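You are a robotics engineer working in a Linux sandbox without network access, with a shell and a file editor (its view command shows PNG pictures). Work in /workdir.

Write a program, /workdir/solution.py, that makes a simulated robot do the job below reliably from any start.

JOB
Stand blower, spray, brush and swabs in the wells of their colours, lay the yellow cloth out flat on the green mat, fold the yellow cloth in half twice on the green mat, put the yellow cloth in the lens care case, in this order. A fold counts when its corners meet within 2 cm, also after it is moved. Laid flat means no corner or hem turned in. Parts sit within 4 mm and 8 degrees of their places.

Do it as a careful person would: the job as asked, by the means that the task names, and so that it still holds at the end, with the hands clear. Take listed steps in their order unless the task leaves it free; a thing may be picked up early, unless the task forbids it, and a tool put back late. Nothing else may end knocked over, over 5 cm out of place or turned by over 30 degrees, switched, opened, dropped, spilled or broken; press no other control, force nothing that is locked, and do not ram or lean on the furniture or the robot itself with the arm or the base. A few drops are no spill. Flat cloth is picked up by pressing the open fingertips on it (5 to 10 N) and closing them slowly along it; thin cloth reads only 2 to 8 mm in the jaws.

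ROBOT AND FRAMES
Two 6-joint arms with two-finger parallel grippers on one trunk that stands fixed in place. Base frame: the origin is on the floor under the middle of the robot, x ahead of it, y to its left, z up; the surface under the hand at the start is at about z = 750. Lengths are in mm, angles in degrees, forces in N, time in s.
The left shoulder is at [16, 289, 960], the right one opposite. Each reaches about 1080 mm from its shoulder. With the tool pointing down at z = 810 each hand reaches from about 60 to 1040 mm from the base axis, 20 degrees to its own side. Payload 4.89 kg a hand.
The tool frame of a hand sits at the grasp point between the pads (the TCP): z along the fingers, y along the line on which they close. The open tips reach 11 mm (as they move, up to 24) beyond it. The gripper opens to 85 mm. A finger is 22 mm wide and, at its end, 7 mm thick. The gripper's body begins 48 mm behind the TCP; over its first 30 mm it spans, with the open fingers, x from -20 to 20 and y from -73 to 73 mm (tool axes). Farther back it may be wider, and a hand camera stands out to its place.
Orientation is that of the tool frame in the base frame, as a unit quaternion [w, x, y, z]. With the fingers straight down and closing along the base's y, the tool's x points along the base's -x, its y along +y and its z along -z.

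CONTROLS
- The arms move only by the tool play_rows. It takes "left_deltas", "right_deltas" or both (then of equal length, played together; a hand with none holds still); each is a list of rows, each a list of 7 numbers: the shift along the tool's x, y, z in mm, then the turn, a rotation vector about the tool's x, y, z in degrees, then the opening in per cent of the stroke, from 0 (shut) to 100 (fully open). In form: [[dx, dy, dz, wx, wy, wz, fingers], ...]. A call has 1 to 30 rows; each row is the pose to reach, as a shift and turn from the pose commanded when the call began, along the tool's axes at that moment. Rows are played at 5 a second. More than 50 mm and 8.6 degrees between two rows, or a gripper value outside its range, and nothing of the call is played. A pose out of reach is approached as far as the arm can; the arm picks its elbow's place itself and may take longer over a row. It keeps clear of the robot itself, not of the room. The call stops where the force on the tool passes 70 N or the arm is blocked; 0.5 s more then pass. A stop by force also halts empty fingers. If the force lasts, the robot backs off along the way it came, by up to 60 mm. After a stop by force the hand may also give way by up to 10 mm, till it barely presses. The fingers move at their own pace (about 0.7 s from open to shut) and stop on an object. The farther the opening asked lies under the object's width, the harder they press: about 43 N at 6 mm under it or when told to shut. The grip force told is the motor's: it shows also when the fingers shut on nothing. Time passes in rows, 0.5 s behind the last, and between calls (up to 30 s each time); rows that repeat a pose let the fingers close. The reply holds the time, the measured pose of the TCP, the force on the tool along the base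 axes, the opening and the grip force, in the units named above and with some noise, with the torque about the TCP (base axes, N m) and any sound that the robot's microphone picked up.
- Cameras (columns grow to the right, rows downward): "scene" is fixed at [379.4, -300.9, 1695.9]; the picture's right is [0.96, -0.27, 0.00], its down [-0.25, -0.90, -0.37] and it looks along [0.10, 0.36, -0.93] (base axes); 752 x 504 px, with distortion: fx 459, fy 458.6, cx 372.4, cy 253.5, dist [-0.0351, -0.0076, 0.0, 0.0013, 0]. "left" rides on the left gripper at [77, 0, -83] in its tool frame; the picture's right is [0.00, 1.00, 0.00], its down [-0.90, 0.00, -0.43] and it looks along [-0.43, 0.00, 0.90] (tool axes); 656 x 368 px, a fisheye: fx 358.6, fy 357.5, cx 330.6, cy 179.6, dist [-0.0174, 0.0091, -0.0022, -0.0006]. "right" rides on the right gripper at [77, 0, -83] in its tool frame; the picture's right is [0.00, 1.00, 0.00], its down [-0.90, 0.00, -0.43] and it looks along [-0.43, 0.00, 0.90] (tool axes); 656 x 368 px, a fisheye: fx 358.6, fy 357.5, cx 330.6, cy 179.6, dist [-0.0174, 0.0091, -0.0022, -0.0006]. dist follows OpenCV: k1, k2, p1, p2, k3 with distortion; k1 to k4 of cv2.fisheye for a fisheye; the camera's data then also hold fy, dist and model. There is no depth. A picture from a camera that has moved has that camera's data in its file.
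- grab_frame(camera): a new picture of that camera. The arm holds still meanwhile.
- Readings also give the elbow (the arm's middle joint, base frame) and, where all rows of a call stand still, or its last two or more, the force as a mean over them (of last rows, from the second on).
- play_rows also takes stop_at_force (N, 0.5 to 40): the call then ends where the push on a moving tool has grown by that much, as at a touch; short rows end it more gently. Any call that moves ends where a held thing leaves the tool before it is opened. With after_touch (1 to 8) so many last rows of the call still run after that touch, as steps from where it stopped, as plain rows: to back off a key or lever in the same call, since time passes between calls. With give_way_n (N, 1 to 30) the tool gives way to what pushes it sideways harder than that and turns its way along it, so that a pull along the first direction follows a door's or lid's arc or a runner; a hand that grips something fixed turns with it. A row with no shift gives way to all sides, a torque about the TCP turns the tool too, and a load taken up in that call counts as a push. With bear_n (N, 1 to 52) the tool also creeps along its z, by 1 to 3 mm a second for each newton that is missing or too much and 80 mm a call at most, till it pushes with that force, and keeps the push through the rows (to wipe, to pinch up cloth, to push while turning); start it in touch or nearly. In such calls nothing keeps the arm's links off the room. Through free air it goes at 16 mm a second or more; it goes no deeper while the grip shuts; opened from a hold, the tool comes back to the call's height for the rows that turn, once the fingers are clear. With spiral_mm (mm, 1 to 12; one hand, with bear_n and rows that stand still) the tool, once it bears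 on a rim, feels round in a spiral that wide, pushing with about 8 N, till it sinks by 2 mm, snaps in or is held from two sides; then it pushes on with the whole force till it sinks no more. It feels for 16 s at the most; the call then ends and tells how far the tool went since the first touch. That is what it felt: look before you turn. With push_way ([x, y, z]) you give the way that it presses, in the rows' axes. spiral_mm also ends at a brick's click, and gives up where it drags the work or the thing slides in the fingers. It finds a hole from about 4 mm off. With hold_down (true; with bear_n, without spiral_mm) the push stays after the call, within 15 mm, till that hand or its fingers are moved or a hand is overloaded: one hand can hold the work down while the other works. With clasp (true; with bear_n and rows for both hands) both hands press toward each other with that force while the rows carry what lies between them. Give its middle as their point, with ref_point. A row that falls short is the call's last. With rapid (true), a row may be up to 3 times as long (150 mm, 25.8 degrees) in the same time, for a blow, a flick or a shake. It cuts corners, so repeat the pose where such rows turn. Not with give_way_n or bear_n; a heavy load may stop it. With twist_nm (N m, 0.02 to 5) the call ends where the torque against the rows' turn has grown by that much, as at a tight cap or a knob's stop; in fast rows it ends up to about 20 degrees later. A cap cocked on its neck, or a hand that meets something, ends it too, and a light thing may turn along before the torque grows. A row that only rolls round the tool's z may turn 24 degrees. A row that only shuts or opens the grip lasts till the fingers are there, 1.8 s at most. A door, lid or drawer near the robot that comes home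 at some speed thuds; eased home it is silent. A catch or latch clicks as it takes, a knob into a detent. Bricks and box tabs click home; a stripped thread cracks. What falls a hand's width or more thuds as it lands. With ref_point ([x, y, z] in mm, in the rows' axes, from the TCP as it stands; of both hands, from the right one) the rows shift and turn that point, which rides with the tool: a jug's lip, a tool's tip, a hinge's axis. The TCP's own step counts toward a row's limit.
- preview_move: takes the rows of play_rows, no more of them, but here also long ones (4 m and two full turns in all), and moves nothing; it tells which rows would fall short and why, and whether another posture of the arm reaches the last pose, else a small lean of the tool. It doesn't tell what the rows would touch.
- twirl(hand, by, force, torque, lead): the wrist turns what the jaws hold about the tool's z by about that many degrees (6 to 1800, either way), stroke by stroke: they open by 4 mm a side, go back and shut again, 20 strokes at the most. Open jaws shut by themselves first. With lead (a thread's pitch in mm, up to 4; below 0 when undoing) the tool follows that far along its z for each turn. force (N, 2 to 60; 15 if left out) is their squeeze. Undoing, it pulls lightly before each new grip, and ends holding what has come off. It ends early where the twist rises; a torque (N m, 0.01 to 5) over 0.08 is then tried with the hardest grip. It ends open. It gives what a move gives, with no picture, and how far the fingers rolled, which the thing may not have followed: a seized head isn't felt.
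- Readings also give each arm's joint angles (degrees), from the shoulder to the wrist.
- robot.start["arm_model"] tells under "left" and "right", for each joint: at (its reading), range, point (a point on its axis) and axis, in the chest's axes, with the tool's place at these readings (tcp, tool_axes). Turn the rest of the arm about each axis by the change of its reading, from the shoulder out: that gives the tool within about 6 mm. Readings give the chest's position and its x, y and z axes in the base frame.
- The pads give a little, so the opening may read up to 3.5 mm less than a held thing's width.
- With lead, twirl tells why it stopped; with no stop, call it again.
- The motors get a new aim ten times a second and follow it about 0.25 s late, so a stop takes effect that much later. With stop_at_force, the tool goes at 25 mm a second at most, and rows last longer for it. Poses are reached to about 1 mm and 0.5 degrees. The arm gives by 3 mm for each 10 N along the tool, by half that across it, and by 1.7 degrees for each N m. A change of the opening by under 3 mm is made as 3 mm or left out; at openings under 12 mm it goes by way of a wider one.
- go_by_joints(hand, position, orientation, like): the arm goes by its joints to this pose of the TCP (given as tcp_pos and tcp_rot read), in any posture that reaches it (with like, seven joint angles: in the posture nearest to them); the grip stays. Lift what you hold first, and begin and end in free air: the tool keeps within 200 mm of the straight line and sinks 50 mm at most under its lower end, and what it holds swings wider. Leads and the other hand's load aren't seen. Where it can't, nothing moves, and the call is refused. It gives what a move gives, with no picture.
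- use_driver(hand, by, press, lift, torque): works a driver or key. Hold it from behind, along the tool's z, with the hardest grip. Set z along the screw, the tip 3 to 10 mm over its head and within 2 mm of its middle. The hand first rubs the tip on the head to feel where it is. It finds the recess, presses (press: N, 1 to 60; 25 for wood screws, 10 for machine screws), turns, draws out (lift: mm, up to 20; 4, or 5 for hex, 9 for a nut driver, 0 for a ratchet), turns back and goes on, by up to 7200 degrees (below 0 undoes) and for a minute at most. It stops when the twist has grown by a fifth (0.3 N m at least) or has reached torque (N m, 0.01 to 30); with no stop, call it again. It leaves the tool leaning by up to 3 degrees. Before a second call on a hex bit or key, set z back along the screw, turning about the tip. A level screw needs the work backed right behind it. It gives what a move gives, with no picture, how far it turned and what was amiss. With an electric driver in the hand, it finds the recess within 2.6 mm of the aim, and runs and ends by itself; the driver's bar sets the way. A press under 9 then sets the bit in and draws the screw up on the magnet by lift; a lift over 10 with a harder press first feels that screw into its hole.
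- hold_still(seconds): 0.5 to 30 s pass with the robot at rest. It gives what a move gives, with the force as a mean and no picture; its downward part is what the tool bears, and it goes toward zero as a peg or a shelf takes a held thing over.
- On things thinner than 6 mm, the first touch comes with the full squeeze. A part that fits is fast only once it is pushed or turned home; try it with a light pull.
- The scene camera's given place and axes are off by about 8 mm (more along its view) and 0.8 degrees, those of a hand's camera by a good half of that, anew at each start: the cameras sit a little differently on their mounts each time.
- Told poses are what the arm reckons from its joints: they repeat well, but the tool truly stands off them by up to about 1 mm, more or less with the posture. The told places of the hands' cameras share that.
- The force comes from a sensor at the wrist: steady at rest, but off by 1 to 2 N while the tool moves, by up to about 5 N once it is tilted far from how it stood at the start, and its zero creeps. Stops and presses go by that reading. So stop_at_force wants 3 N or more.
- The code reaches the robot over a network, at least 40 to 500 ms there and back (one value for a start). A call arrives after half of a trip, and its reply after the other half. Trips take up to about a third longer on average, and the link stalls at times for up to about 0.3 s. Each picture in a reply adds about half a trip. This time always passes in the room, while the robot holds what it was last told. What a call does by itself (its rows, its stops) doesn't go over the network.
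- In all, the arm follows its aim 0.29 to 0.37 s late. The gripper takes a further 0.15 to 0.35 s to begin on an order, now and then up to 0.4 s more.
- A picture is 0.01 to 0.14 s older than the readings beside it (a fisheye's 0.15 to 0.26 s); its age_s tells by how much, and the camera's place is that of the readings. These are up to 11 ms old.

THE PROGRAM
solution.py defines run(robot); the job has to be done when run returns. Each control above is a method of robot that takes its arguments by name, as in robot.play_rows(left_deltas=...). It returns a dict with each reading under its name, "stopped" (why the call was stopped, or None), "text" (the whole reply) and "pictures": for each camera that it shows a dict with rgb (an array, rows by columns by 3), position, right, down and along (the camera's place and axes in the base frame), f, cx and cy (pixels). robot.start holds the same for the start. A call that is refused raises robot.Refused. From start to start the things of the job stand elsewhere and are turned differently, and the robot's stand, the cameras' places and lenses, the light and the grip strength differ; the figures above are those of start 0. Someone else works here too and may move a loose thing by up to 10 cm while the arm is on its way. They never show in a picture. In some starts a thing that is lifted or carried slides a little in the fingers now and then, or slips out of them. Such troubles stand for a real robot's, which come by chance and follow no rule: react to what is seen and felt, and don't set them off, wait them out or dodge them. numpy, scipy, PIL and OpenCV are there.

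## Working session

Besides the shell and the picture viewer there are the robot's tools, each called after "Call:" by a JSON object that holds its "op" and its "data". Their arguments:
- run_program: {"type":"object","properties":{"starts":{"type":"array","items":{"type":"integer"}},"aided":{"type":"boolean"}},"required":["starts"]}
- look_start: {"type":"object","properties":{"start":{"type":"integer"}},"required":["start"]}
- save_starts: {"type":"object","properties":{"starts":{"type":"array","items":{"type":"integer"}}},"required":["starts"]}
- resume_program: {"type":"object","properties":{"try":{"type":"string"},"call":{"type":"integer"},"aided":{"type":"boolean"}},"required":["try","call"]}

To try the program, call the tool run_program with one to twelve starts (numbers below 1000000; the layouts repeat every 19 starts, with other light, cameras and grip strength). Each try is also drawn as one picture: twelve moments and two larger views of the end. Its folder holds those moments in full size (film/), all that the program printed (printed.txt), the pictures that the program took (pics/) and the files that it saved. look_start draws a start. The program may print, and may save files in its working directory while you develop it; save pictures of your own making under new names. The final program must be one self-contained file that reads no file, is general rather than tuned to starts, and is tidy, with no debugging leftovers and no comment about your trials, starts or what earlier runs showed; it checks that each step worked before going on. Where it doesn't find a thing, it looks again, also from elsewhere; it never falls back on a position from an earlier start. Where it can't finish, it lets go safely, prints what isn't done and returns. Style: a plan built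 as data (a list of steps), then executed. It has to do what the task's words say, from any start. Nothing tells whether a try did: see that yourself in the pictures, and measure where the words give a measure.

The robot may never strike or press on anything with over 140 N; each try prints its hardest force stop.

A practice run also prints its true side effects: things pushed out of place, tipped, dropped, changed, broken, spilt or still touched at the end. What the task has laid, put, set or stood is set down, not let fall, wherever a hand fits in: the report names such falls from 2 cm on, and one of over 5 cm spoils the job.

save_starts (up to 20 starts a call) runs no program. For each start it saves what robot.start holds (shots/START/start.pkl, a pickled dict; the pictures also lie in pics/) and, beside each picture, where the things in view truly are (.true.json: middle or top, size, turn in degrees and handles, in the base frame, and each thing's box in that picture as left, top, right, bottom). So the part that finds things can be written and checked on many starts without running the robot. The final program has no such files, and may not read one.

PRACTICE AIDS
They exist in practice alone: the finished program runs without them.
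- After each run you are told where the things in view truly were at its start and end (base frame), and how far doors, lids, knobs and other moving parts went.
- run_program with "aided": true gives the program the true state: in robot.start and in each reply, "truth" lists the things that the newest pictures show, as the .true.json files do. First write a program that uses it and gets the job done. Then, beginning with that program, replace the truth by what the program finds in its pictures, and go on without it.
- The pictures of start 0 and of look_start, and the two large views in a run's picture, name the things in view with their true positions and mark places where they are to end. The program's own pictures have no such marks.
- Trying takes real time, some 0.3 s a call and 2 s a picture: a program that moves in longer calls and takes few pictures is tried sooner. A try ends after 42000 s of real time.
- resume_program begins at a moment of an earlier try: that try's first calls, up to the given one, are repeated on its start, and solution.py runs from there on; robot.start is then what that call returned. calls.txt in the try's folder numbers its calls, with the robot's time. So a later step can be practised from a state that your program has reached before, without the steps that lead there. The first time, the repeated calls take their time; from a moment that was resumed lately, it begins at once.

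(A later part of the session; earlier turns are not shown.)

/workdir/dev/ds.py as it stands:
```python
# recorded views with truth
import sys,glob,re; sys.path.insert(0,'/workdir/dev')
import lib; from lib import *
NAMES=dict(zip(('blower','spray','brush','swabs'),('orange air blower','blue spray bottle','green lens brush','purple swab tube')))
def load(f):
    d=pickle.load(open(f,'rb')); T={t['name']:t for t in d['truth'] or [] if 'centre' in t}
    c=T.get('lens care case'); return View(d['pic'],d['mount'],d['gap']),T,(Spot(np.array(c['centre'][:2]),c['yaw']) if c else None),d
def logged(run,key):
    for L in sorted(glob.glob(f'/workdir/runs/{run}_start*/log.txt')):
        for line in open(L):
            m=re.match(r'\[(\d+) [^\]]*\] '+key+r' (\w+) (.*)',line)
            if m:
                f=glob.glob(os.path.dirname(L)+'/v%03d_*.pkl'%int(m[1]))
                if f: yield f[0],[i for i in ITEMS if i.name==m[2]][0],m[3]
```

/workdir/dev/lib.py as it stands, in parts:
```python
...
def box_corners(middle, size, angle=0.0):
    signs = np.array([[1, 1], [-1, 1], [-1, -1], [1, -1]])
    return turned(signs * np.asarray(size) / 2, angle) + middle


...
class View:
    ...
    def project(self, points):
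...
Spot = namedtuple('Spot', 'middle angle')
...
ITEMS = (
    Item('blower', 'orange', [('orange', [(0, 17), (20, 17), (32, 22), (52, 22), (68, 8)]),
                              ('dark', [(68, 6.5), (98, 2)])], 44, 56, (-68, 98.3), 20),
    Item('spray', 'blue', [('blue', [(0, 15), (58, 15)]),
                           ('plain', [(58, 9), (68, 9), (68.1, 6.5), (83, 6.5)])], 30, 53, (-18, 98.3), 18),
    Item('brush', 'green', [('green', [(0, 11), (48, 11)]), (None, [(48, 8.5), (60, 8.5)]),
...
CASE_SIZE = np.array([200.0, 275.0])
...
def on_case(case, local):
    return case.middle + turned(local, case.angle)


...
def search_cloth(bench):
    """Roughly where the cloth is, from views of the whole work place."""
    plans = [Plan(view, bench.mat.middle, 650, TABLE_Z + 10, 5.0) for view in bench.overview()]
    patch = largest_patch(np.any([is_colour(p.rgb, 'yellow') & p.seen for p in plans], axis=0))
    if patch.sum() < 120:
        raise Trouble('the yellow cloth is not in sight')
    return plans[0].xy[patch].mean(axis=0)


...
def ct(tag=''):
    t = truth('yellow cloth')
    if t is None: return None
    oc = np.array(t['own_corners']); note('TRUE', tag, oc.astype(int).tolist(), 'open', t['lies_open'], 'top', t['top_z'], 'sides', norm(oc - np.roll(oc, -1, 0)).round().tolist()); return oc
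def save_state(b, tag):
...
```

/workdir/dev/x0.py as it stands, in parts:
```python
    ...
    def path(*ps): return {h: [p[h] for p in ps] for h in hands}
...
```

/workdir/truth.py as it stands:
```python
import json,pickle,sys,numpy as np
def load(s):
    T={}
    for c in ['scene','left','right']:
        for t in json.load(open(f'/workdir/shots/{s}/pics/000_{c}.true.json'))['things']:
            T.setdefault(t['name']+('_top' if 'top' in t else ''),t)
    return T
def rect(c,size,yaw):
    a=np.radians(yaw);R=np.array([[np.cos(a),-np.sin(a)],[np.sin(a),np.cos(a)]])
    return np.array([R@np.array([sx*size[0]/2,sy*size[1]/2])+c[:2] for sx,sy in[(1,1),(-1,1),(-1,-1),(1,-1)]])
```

```bash
cd /workdir; grep -hE "TAUT|TRUE seen" runs/023_start136/log.txt | cut -c1-200 | head -16; echo; grep -hE "TAUT|TRUE seen" runs/023_start134/log.txt | cut -c1-200 | head -16; cd dev; python3 cz.py 4 170 0.9 023:134:0:8 2>&1 | tail -2
```

```text
[235 519.3|1833] TRUE seen [[748, -201, 751], [688, -269, 751], [665, -338, 751], [888, -305, 751]] open 0.42 top 791.0 sides [91.0, 73.0, 225.0, 174.0]
[247 547.0|2058] TRUE seen [[675, 118, 768], [673, 8, 758], [669, -106, 751], [790, 5, 753]] open 0.49 top 785.0 sides [110.0, 114.0, 164.0, 162.0]
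[258 573.5|2287] TRUE seen [[677, 117, 766], [672, 8, 759], [676, -108, 751], [801, 9, 753]] open 0.5 top 785.0 sides [109.0, 116.0, 171.0, 165.0]
[265 600.1|2598] TAUT 165.11 8.8 2.4 lay 0.0
[272 615.1|2714] TRUE seen [[755, 144, 755], [588, 182, 753], [593, -56, 753], [749, -41, 753]] open 0.81 top 778.0 sides [171.0, 238.0, 157.0, 185.0]
[279 632.0|2823] TAUT 210.51 2.4 2.4 lay 180.0
[289 648.9|2937] TRUE seen [[738, 175, 753], [537, 168, 712], [532, -67, 710], [736, -66, 753]] open 0.86 top 757.0 sides [205.0, 235.0, 208.0, 241.0]
[297 666.4|3068] TRUE seen [[762, 173, 753], [535, 116, 740], [576, -114, 751], [814, -66, 753]] open 1.0 top 758.0 sides [234.0, 234.0, 243.0, 245.0]
[304 683.9|3225] TAUT 207.82 2.4 2.4 lay 180.0
[314 700.7|3383] TRUE seen [[724, 186, 753], [536, 168, 697], [528, -70, 711], [735, -58, 753]] open 0.86 top 757.0 sides [197.0, 239.0, 212.0, 244.0]
[325 721.5|3556] TRUE seen [[758, 173, 753], [528, 116, 739], [580, -119, 751], [816, -64, 753]] open 1.0 top 759.0 sides [237.0, 241.0, 242.0, 244.0]
[332 741.2|3747] TAUT 211.63 2.4 2.4 lay 180.0
[342 758.0|3899] TRUE seen [[544, 170, 713], [542, -71, 713], [739, -72, 753], [738, 171, 753]] open 0.86 top 758.0 sides [241.0, 201.0, 243.0, 198.0]
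[353 778.2|4035] TRUE seen [[532, 126, 742], [577, -109, 753], [817, -63, 753], [758, 173, 753]] open 0.99 top 762.0 sides [240.0, 244.0, 243.0, 231.0]
[370 814.3|4311] TRUE seen [[614, 173, 755], [615, -68, 753], [620, -72, 758], [624, 168, 762]] open 0.49 top 769.0 sides [241.0, 8.0, 240.0, 13.0]
[384 838.6|4426] TRUE seen [[542, 144, 755], [592, -86, 753], [596, -89, 759], [552, 142, 762]] open 0.49 top 769.0 sides [235.0, 8.0, 235.0, 12.0]

[224 477.7|1539] TRUE seen [[627, -197, 751], [578, -267, 751], [566, -381, 751], [752, -284, 751]] open 0.4 top 795.0 sides [85.0, 115.0, 210.0, 152.0]
[236 507.6|1791] TRUE seen [[527, 97, 753], [484, -77, 755], [552, -141, 753], [692, 12, 753]] open 0.54 top 791.0 sides [179.0, 93.0, 207.0, 186.0]
[243 533.2|1984] TAUT 211.8 2.0 2.4 lay 0.0
[250 549.0|2090] TRUE seen [[409, 128, 753], [413, -115, 753], [641, -116, 753], [647, 123, 757]] open 0.96 top 767.0 sides [243.0, 228.0, 239.0, 238.0]
[257 568.1|2257] TAUT 216.8 2.4 2.4 lay 180.0
[267 587.0|2423] TRUE seen [[397, 122, 712], [389, -121, 710], [589, -125, 753], [586, 121, 754]] open 0.83 top 760.0 sides [243.0, 205.0, 246.0, 194.0]
[278 609.9|2556] TRUE seen [[394, 124, 715], [388, -121, 712], [590, -125, 753], [591, 121, 755]] open 0.87 top 759.0 sides [245.0, 206.0, 246.0, 201.0]
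[285 629.7|2694] TAUT 221.11 2.4 2.4 lay 0.0
[292 645.5|2800] TRUE seen [[410, 127, 753], [412, -118, 753], [645, -122, 753], [647, 123, 755]] open 0.99 top 768.0 sides [245.0, 233.0, 245.0, 237.0]
[309 684.9|3134] TRUE seen [[464, 124, 753], [467, -119, 753], [495, -124, 755], [493, 123, 761]] open 0.52 top 768.0 sides [243.0, 29.0, 247.0, 30.0]
[321 706.3|3276] TRUE seen [[453, 121, 753], [466, -121, 753], [466, -126, 755], [439, 116, 755]] open 0.38 top 778.0 sides [242.0, 5.0, 244.0, 15.0]
[333 726.9|3413] TRUE seen [[412, 113, 768], [464, -121, 753], [446, -125, 755], [407, 107, 754]] open 0.31 top 779.0 sides [240.0, 19.0, 235.0, 16.0]
```

View /tmp/m.jpg

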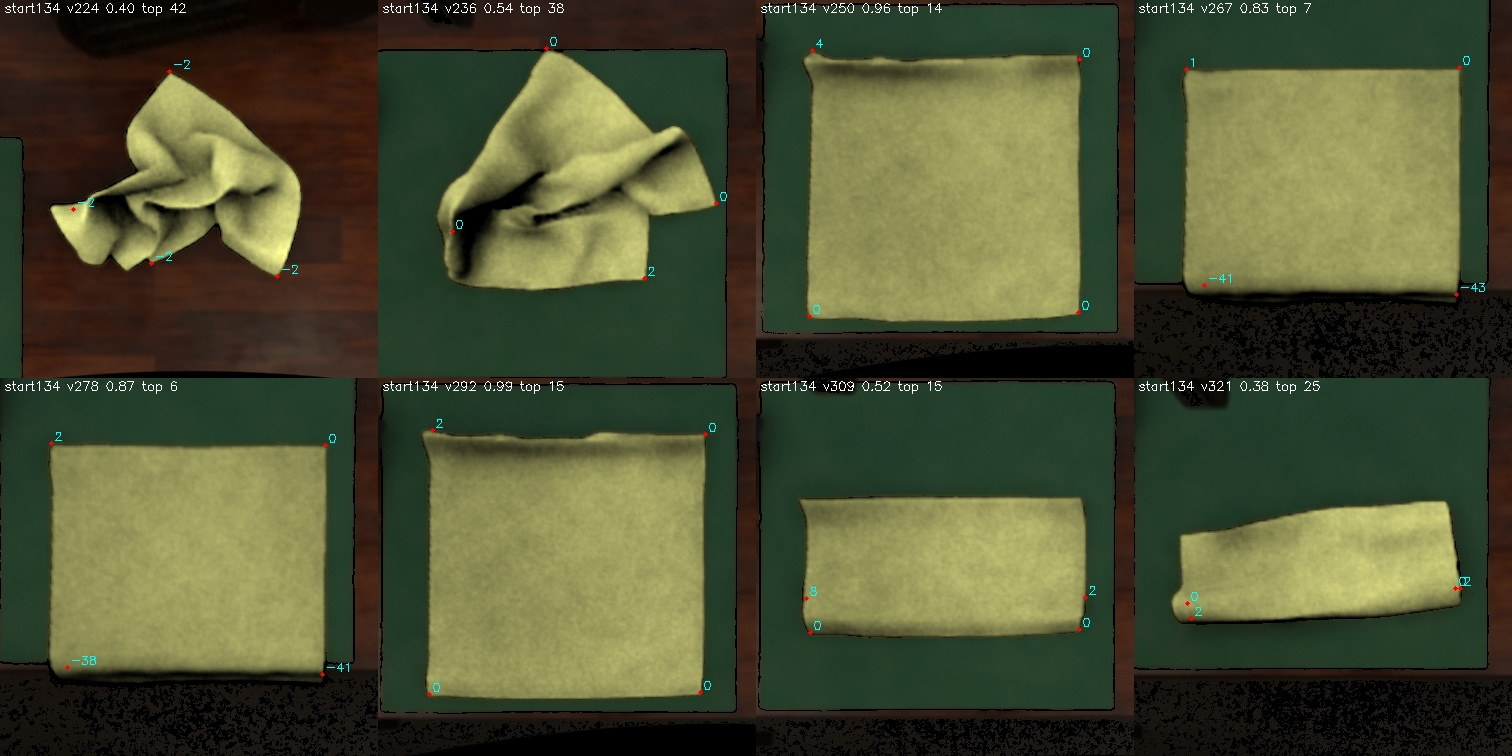

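```bash
cd /workdir; sed -n '/^\[289 /,/^\[296 /p' runs/023_start136/log.txt | grep move | cut -c1-260; sed -n '/^\[314 /,/^\[323 /p' runs/023_start136/log.txt | grep move | cut -c1-260; echo; sed -n '/^\[267 /,/^\[276 /p' runs/023_start134/log.txt | grep move | cut -c1-260; sed -n '/^\[353 /,/^\[366 /p' runs/023_start136/log.txt | grep -E "move|PINCH" | cut -c1-260; sed -n '290,296p' runs/023_start136/calls.txt | cut -c1-300
```

```text
[290 653.1|2948] move None {} ('left', array([710.9, 146. , 820.2]), array([0. , 0.7, 0.4]), 0.0) ('right', array([712. , -34.3, 822.2]), array([ 0.2,  0.3, -0.5]), 0.0)
[291 654.5|2954] move None {} ('left', array([710.9, 146. , 782.7]), array([-0.3,  0.4, -0.2]), 0.0) ('right', array([711.5, -34.4, 783.5]), array([-0.1, -0.2, -0.6]), 0.0)
[292 656.5|2973] move None {'bear_n': 5} ('left', array([710.9, 146.2, 776.2]), array([-1.4,  0.8,  6.5]), 0.0) ('right', array([711.7, -34. , 777.1]), array([-1.9, -0.8,  6. ]), 0.0)
[293 660.9|3040] move None {'bear_n': 5} ('left', array([789.7, 141.5, 775. ]), array([-6.1,  0.5,  5.9]), 0.0) ('right', array([790.1, -38.7, 777.2]), array([-5.3,  0.8,  5.3]), 0.0)
[294 662.2|3053] move None {} ('left', array([790.6, 141.5, 817.7]), array([ 0.1,  0.3, -0.1]), 0.0) ('right', array([791.1, -38.9, 819.4]), array([-0.2,  0. , -1.1]), 0.0)
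[295 666.4|3064] move None {} ('left', array([ 634.7,  179.2, 1115.7]), array([0. , 0.2, 0.2]), 85.2) ('right', array([ 636.4,  -78.7, 1115.2]), array([ 0.6, -0.3, -1. ]), 85.2)
[315 704.9|3398] move None {} ('left', array([698.8, 153.3, 820.7]), array([0.3, 0. , 0.4]), 0.0) ('right', array([708.8, -25.7, 821.9]), array([-0.4,  0.1, -0.4]), 0.0)
[316 706.3|3406] move None {} ('left', array([698.8, 153.4, 783. ]), array([ 0.1, -0.1,  0.7]), 0.0) ('right', array([709.1, -25.9, 783.7]), array([-0.1,  0. , -0.4]), 0.0)
[317 708.3|3428] move None {'bear_n': 5} ('left', array([699. , 153.3, 776.4]), array([-1.5,  0.6,  6.4]), 0.0) ('right', array([709.1, -25.8, 776.8]), array([-1.8, -0.5,  6.6]), 0.0)
[318 713.1|3510] move None {'bear_n': 5} ('left', array([789.6, 141.3, 774.9]), array([-5.2,  1.6,  6.1]), 0.0) ('right', array([790. , -37.3, 777.3]), array([-4.9,  0.9,  4.9]), 0.0)
[319 714.4|3524] move None {} ('left', array([790.5, 141.1, 817.9]), array([-0.2,  0. , -0.1]), 0.0) ('right', array([790.8, -38.5, 818.8]), array([-0.1, -0.3, -1. ]), 0.0)
[320 718.6|3539] move None {} ('left', array([ 635. ,  181.1, 1116.2]), array([ 0. , -0.2, -0.2]), 85.2) ('right', array([ 636.5,  -79.8, 1115.7]), array([ 0. , -0.3, -1.2]), 85.2)
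[323 721.5|3552] move None {} ('left', array([ 571.6,  155.5, 1236.5]), array([ 0.7, -0.4, -0.4]), 85.2) ('right', array([ 571.6, -105.1, 1236.2]), array([-0.4,  0. , -0.9]), 85.2)

[268 592.0|2437] move None {} ('left', array([561. ,  87.5, 821.4]), array([-0.1, -0.4,  0. ]), 0.0) ('right', array([559.8, -90.2, 820.2]), array([ 0.5, -0.2,  0.6]), 0.0)
[269 593.6|2446] move None {} ('left', array([560.5,  87.9, 783.1]), array([-0.3, -0.3,  0.3]), 0.0) ('right', array([559.9, -90.1, 783. ]), array([ 1. , -0.3,  0.4]), 0.0)
[270 595.8|2466] move None {'bear_n': 5} ('left', array([560.7,  87.7, 777.8]), array([-1.1, -0.1,  4.2]), 0.0) ('right', array([559.5, -90.4, 777.3]), array([-2.1, -1.7,  9.4]), 0.0)
[271 600.3|2516] move None {'bear_n': 5} ('left', array([640.7,  92.3, 776.3]), array([-5.4, -0.2,  6. ]), 0.0) ('right', array([641.1, -87.6, 775.9]), array([-4.2,  0.2,  6.5]), 0.0)
[272 601.9|2523] move None {} ('left', array([641.9,  92.2, 820.3]), array([-0.3, -0.6, -0.5]), 0.0) ('right', array([641.4, -87.8, 819.3]), array([ 0.7, -0.3, -0.8]), 0.0)
[273 606.3|2537] move None {} ('left', array([ 485.1,  133.4, 1115.8]), array([-0.1, -0.3, -0.2]), 84.8) ('right', array([ 485.3, -127.1, 1116.9]), array([ 1.1,  0.1, -0.3]), 85.2)
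[276 609.9|2551] move None {} ('left', array([ 392.8,  130.1, 1237.1]), array([-0.3, -0.1, -0.4]), 84.8) ('right', array([ 393.4, -130.2, 1236.4]), array([ 0.6, -0.6, -0.6]), 85.2)
[354 782.8|4045] move None {} ('left', array([649.8, 136.8, 905.5]), array([-0.1, -0.1,  0.1]), 39.6) ('right', array([692.6, -70.9, 904.5]), array([-0.2, -0.4, -0.4]), 40.0)
[357 784.7|4052] move None {} ('left', array([650.4, 134.7, 818.6]), array([ 0.2, -0.3,  0.2]), 39.6) ('right', array([692.4, -70.6, 819.7]), array([-0.2, -0.4, -1. ]), 40.0)
[358 786.1|4056] move None {} ('left', array([650.8, 134.6, 780.9]), array([0.1, 0. , 0.2]), 39.6) ('right', array([692.5, -70.4, 781.1]), array([-0.1, -0.4, -0.6]), 40.0)
[359 788.1|4070] move None {'bear_n': 7} ('left', array([650.7, 134.6, 775. ]), array([-1.1,  0.9,  7. ]), 40.0) ('right', array([692.7, -70.5, 775.8]), array([-2.5, -1.4,  7.9]), 40.8)
[360 796.3|4150] move None {'bear_n': 7} ('left', array([650.1, 134.5, 776.7]), array([-1.1, -1.9,  6.7]), 2.8) ('right', array([692.8, -70.3, 777.4]), array([-2.2, -1. ,  7.3]), 2.4)
[361 797.6|4163] move None {} ('left', array([650.2, 134.6, 787.1]), array([ 0. , -0.4,  0. ]), 2.8) ('right', array([692.8, -70.2, 787.9]), array([-0.4,  0.1, -1.3]), 2.4)
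[361 797.6|4163] PINCH [2.8, 2.4] [2.8, 2.4]
[362 799.4|4182] move None {} ('left', array([649.8, 134.7, 903.2]), array([-0.5, -0.6, -0.5]), 2.8) ('right', array([692.6, -70.2, 902.9]), array([-0.6, -0.4, -1.3]), 2.4)
[363 802.0|4208] move None {} ('left', array([563.4, 156.2, 899.4]), array([-0.3, -0.4, -0.5]), 2.8) ('right', array([563.6, -54.2, 900.3]), array([ 0.1,  0.2, -1.5]), 2.4)
[364 805.8|4254] move None {} ('left', array([721.3, 157.2, 785.8]), array([-0.2, -0.2,  0.3]), 2.8) ('right', array([721.1, -54.8, 785.7]), array([-1. , -0.1, -0.1]), 2.4)
[365 806.8|4267] move None {} ('left', array([721.7, 157.1, 778.3]), array([0. , 0.2, 1.7]), 2.8) ('right', array([721.3, -54.7, 779.1]), array([ 0.2, -0.7,  2.7]), 2.4)
[366 808.8|4289] move None {} ('left', array([721.6, 157.1, 778.4]), array([0.2, 0.1, 0.7]), 29.6) ('right', array([721.3, -55. , 778.4]), array([-0.3, -0.2,  0.5]), 30.4)
290 653.1 s play_rows
291 654.5 s play_rows
292 656.5 s play_rows
293 660.9 s play_rows
294 662.2 s play_rows
295 666.4 s play_rows
296 666.5 s grab_frame
```

```bash
cd /workdir; cat > /tmp/z.py <<'EOF'
import sys; sys.path.insert(0,'/workdir/dev')
from ds import *
# z.py HALFPX ZOOM COLS file:corner ...
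H,Z,C=map(int,sys.argv[1:4]); tiles=[]
for a in sys.argv[4:]:
    f,k=a.split(':'); f=glob.glob('/workdir/runs/'+f+'*.pkl')[0]; v,T,c,d=load(f); t=[x for x in d['truth'] if x['name']=='yellow cloth'][0]; oc=np.array(t['own_corners'],float)
    uv=v.project(oc); m=uv[int(k)].round().astype(int); im=cv2.copyMakeBorder(v.rgb,H+1000,H+1000,H+1000,H+1000,cv2.BORDER_CONSTANT)[m[1]+1000:m[1]+1000+2*H,m[0]+1000:m[0]+1000+2*H]
    im=cv2.resize(im,None,fx=Z,fy=Z,interpolation=cv2.INTER_CUBIC)
    for j,p in enumerate(uv):
        q=((p-m+H+.5)*Z).astype(int); cv2.circle(im,tuple(q.tolist()),2,(255,0,0),-1); cv2.putText(im,f'{j}:{oc[j,2]-752:.0f}',(int(q[0])+4,int(q[1])-4),0,.45,(0,255,255),1)
    cv2.putText(im,f[18:-4],(3,12),0,.45,(255,255,255),1); tiles.append(im)
while len(tiles)%C: tiles.append(tiles[0]*0)
cv2.imwrite('/tmp/m.jpg',np.vstack([np.hstack(tiles[i:i+C]) for i in range(0,len(tiles),C)])[...,::-1])
EOF
cp /tmp/z.py dev/z.py; python3 dev/z.py 36 5 4 023_start136/v369:0 023_start136/v370:1 023_start136/v383:0 023_start136/v384:0 023_start134/v308:0 023_start134/v309:1 023_start134/v309:0 023_start134/v308:1
```

```text
(no output)
```

View /tmp/m.jpg

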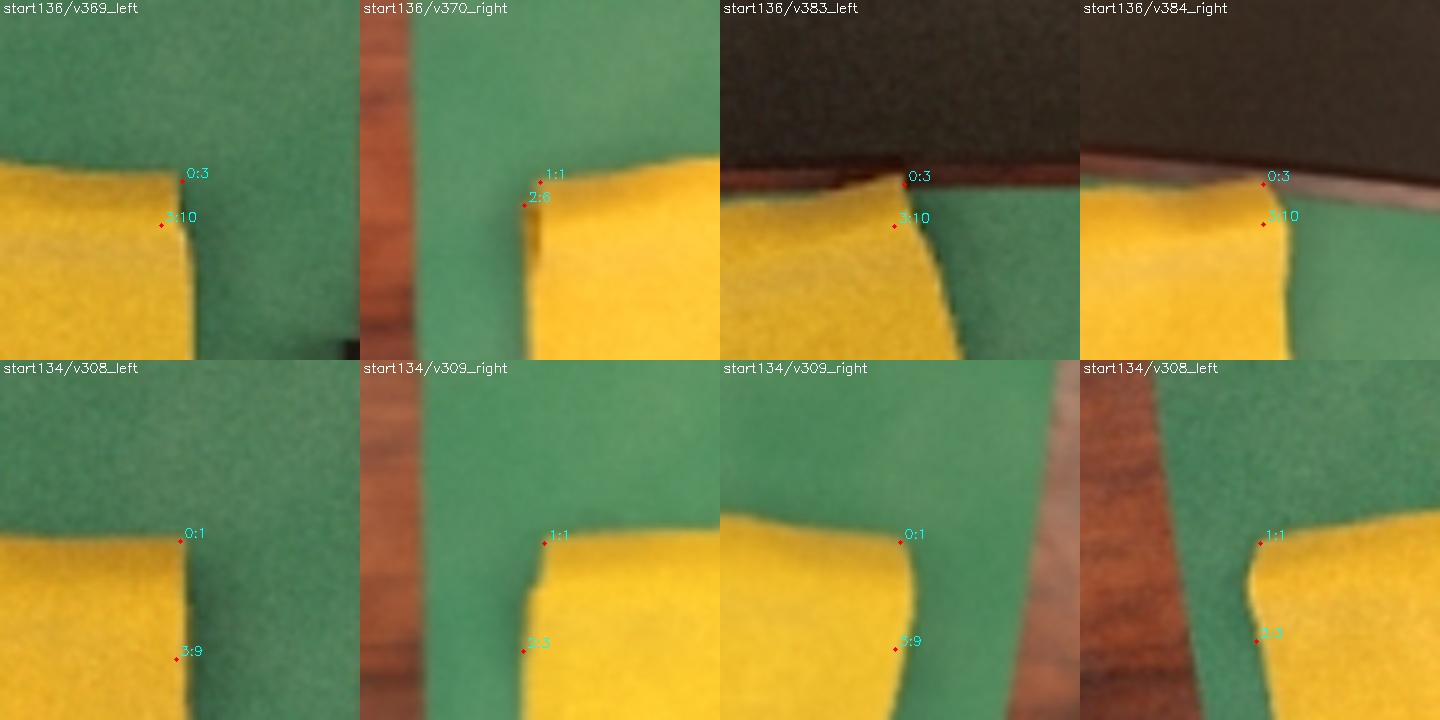

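```bash
cd /workdir
cat > /tmp/l.py <<'EOF'
import sys; sys.path.insert(0,'/workdir/dev'); sys.path.insert(0,'/workdir')
from lib import *
import truth as TR
for s in range(19):
    T=TR.load(s); T=T if isinstance(T,dict) else {t['name']:t for t in T}
    if s==0: print(list(T))
    m=[v for k,v in T.items() if 'mat' in k][0]; c=[v for k,v in T.items() if 'case' in k][0]
    mm=np.array((m.get('top') or m['centre'])[:2]); case=Spot(np.array(c['centre'][:2]),c['yaw'])
    rim=on_case(case,box_corners(0,CASE_SIZE))-mm; sh=max(155-rim[:,1].min(),0) if rim[:,1].min()<140 else 0
    print(s,mm,'case',(case.middle-mm).round(),case.angle,'shift',round(sh),'wells',[(on_case(case,i.well)-mm+[0,sh]).round().astype(int).tolist() for i in ITEMS])
EOF
python3 /tmp/l.py
```

```text
['lens care case', 'orange air blower', 'blue spray bottle', 'green lens brush', 'purple swab tube', 'yellow cloth', 'green mat_top', 'lens care case_top', 'tilt foot', 'lens cap', 'focus ring', 'rubber foot', 'projector', 'console power button', 'dust filter']
0 [544.  60.] case [ 37. 184.] -1.0 shift 110 wells [[-29, 394], [21, 393], [66, 392], [110, 391]]
1 [544.  10.] case [ 21. 168.] 69.0 shift 130 wells [[-95, 269], [-77, 316], [-61, 358], [-45, 399]]
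2 [594.  60.] case [ 38. 248.] 0.0 shift 44 wells [[-30, 391], [20, 391], [65, 391], [109, 391]]
3 [694.  60.] case [100. 218.] 92.0 shift 42 wells [[4, 188], [2, 238], [1, 283], [-1, 327]]
4 [494. 110.] case [ 29. 318.] 93.0 shift 0 wells [[-66, 245], [-68, 295], [-71, 340], [-73, 384]]
5 [644.  60.] case [ 11. 274.] 18.0 shift 43 wells [[-84, 389], [-36, 405], [6, 419], [48, 432]]
6 [694.  10.] case [ 85. 178.] -112.0 shift 121 wells [[202, 325], [183, 279], [166, 237], [150, 197]]
7 [544.  10.] case [ 19. 167.] -19.0 shift 151 wells [[-13, 433], [34, 416], [77, 402], [118, 387]]
8 [494.  60.] case [ 41. 181.] 98.0 shift 92 wells [[-47, 192], [-54, 242], [-60, 286], [-66, 330]]
9 [644.  60.] case [ 10. 211.] -32.0 shift 114 wells [[4, 444], [47, 418], [85, 394], [122, 370]]
10 [644.  10.] case [ 33. 348.] -167.0 shift 0 wells [[121, 268], [73, 256], [29, 246], [-14, 236]]
11 [544.  60.] case [ 91. 184.] -118.0 shift 124 wells [[210, 322], [186, 278], [165, 238], [144, 199]]
12 [544. 110.] case [ 24. 330.] 29.0 shift 0 wells [[-83, 383], [-39, 407], [0, 429], [38, 450]]
13 [644.  60.] case [ 42. 176.] 17.0 shift 140 wells [[-52, 390], [-4, 404], [39, 418], [81, 430]]
14 [494.  10.] case [ 99. 169.] 41.0 shift 155 wells [[-17, 354], [21, 387], [55, 416], [88, 445]]
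15 [494.  10.] case [ 23. 346.] 20.0 shift 0 wells [[-75, 415], [-28, 432], [15, 448], [56, 463]]
16 [694.  10.] case [ 24. 325.] -176.0 shift 0 wells [[99, 232], [49, 228], [4, 225], [-40, 222]]
17 [694.  10.] case [103. 205.] 80.0 shift 72 wells [[-6, 227], [3, 277], [11, 321], [19, 364]]
18 [494. 160.] case [ 19. 389.] 167.0 shift 0 wells [[63, 278], [14, 289], [-29, 299], [-72, 309]]
```

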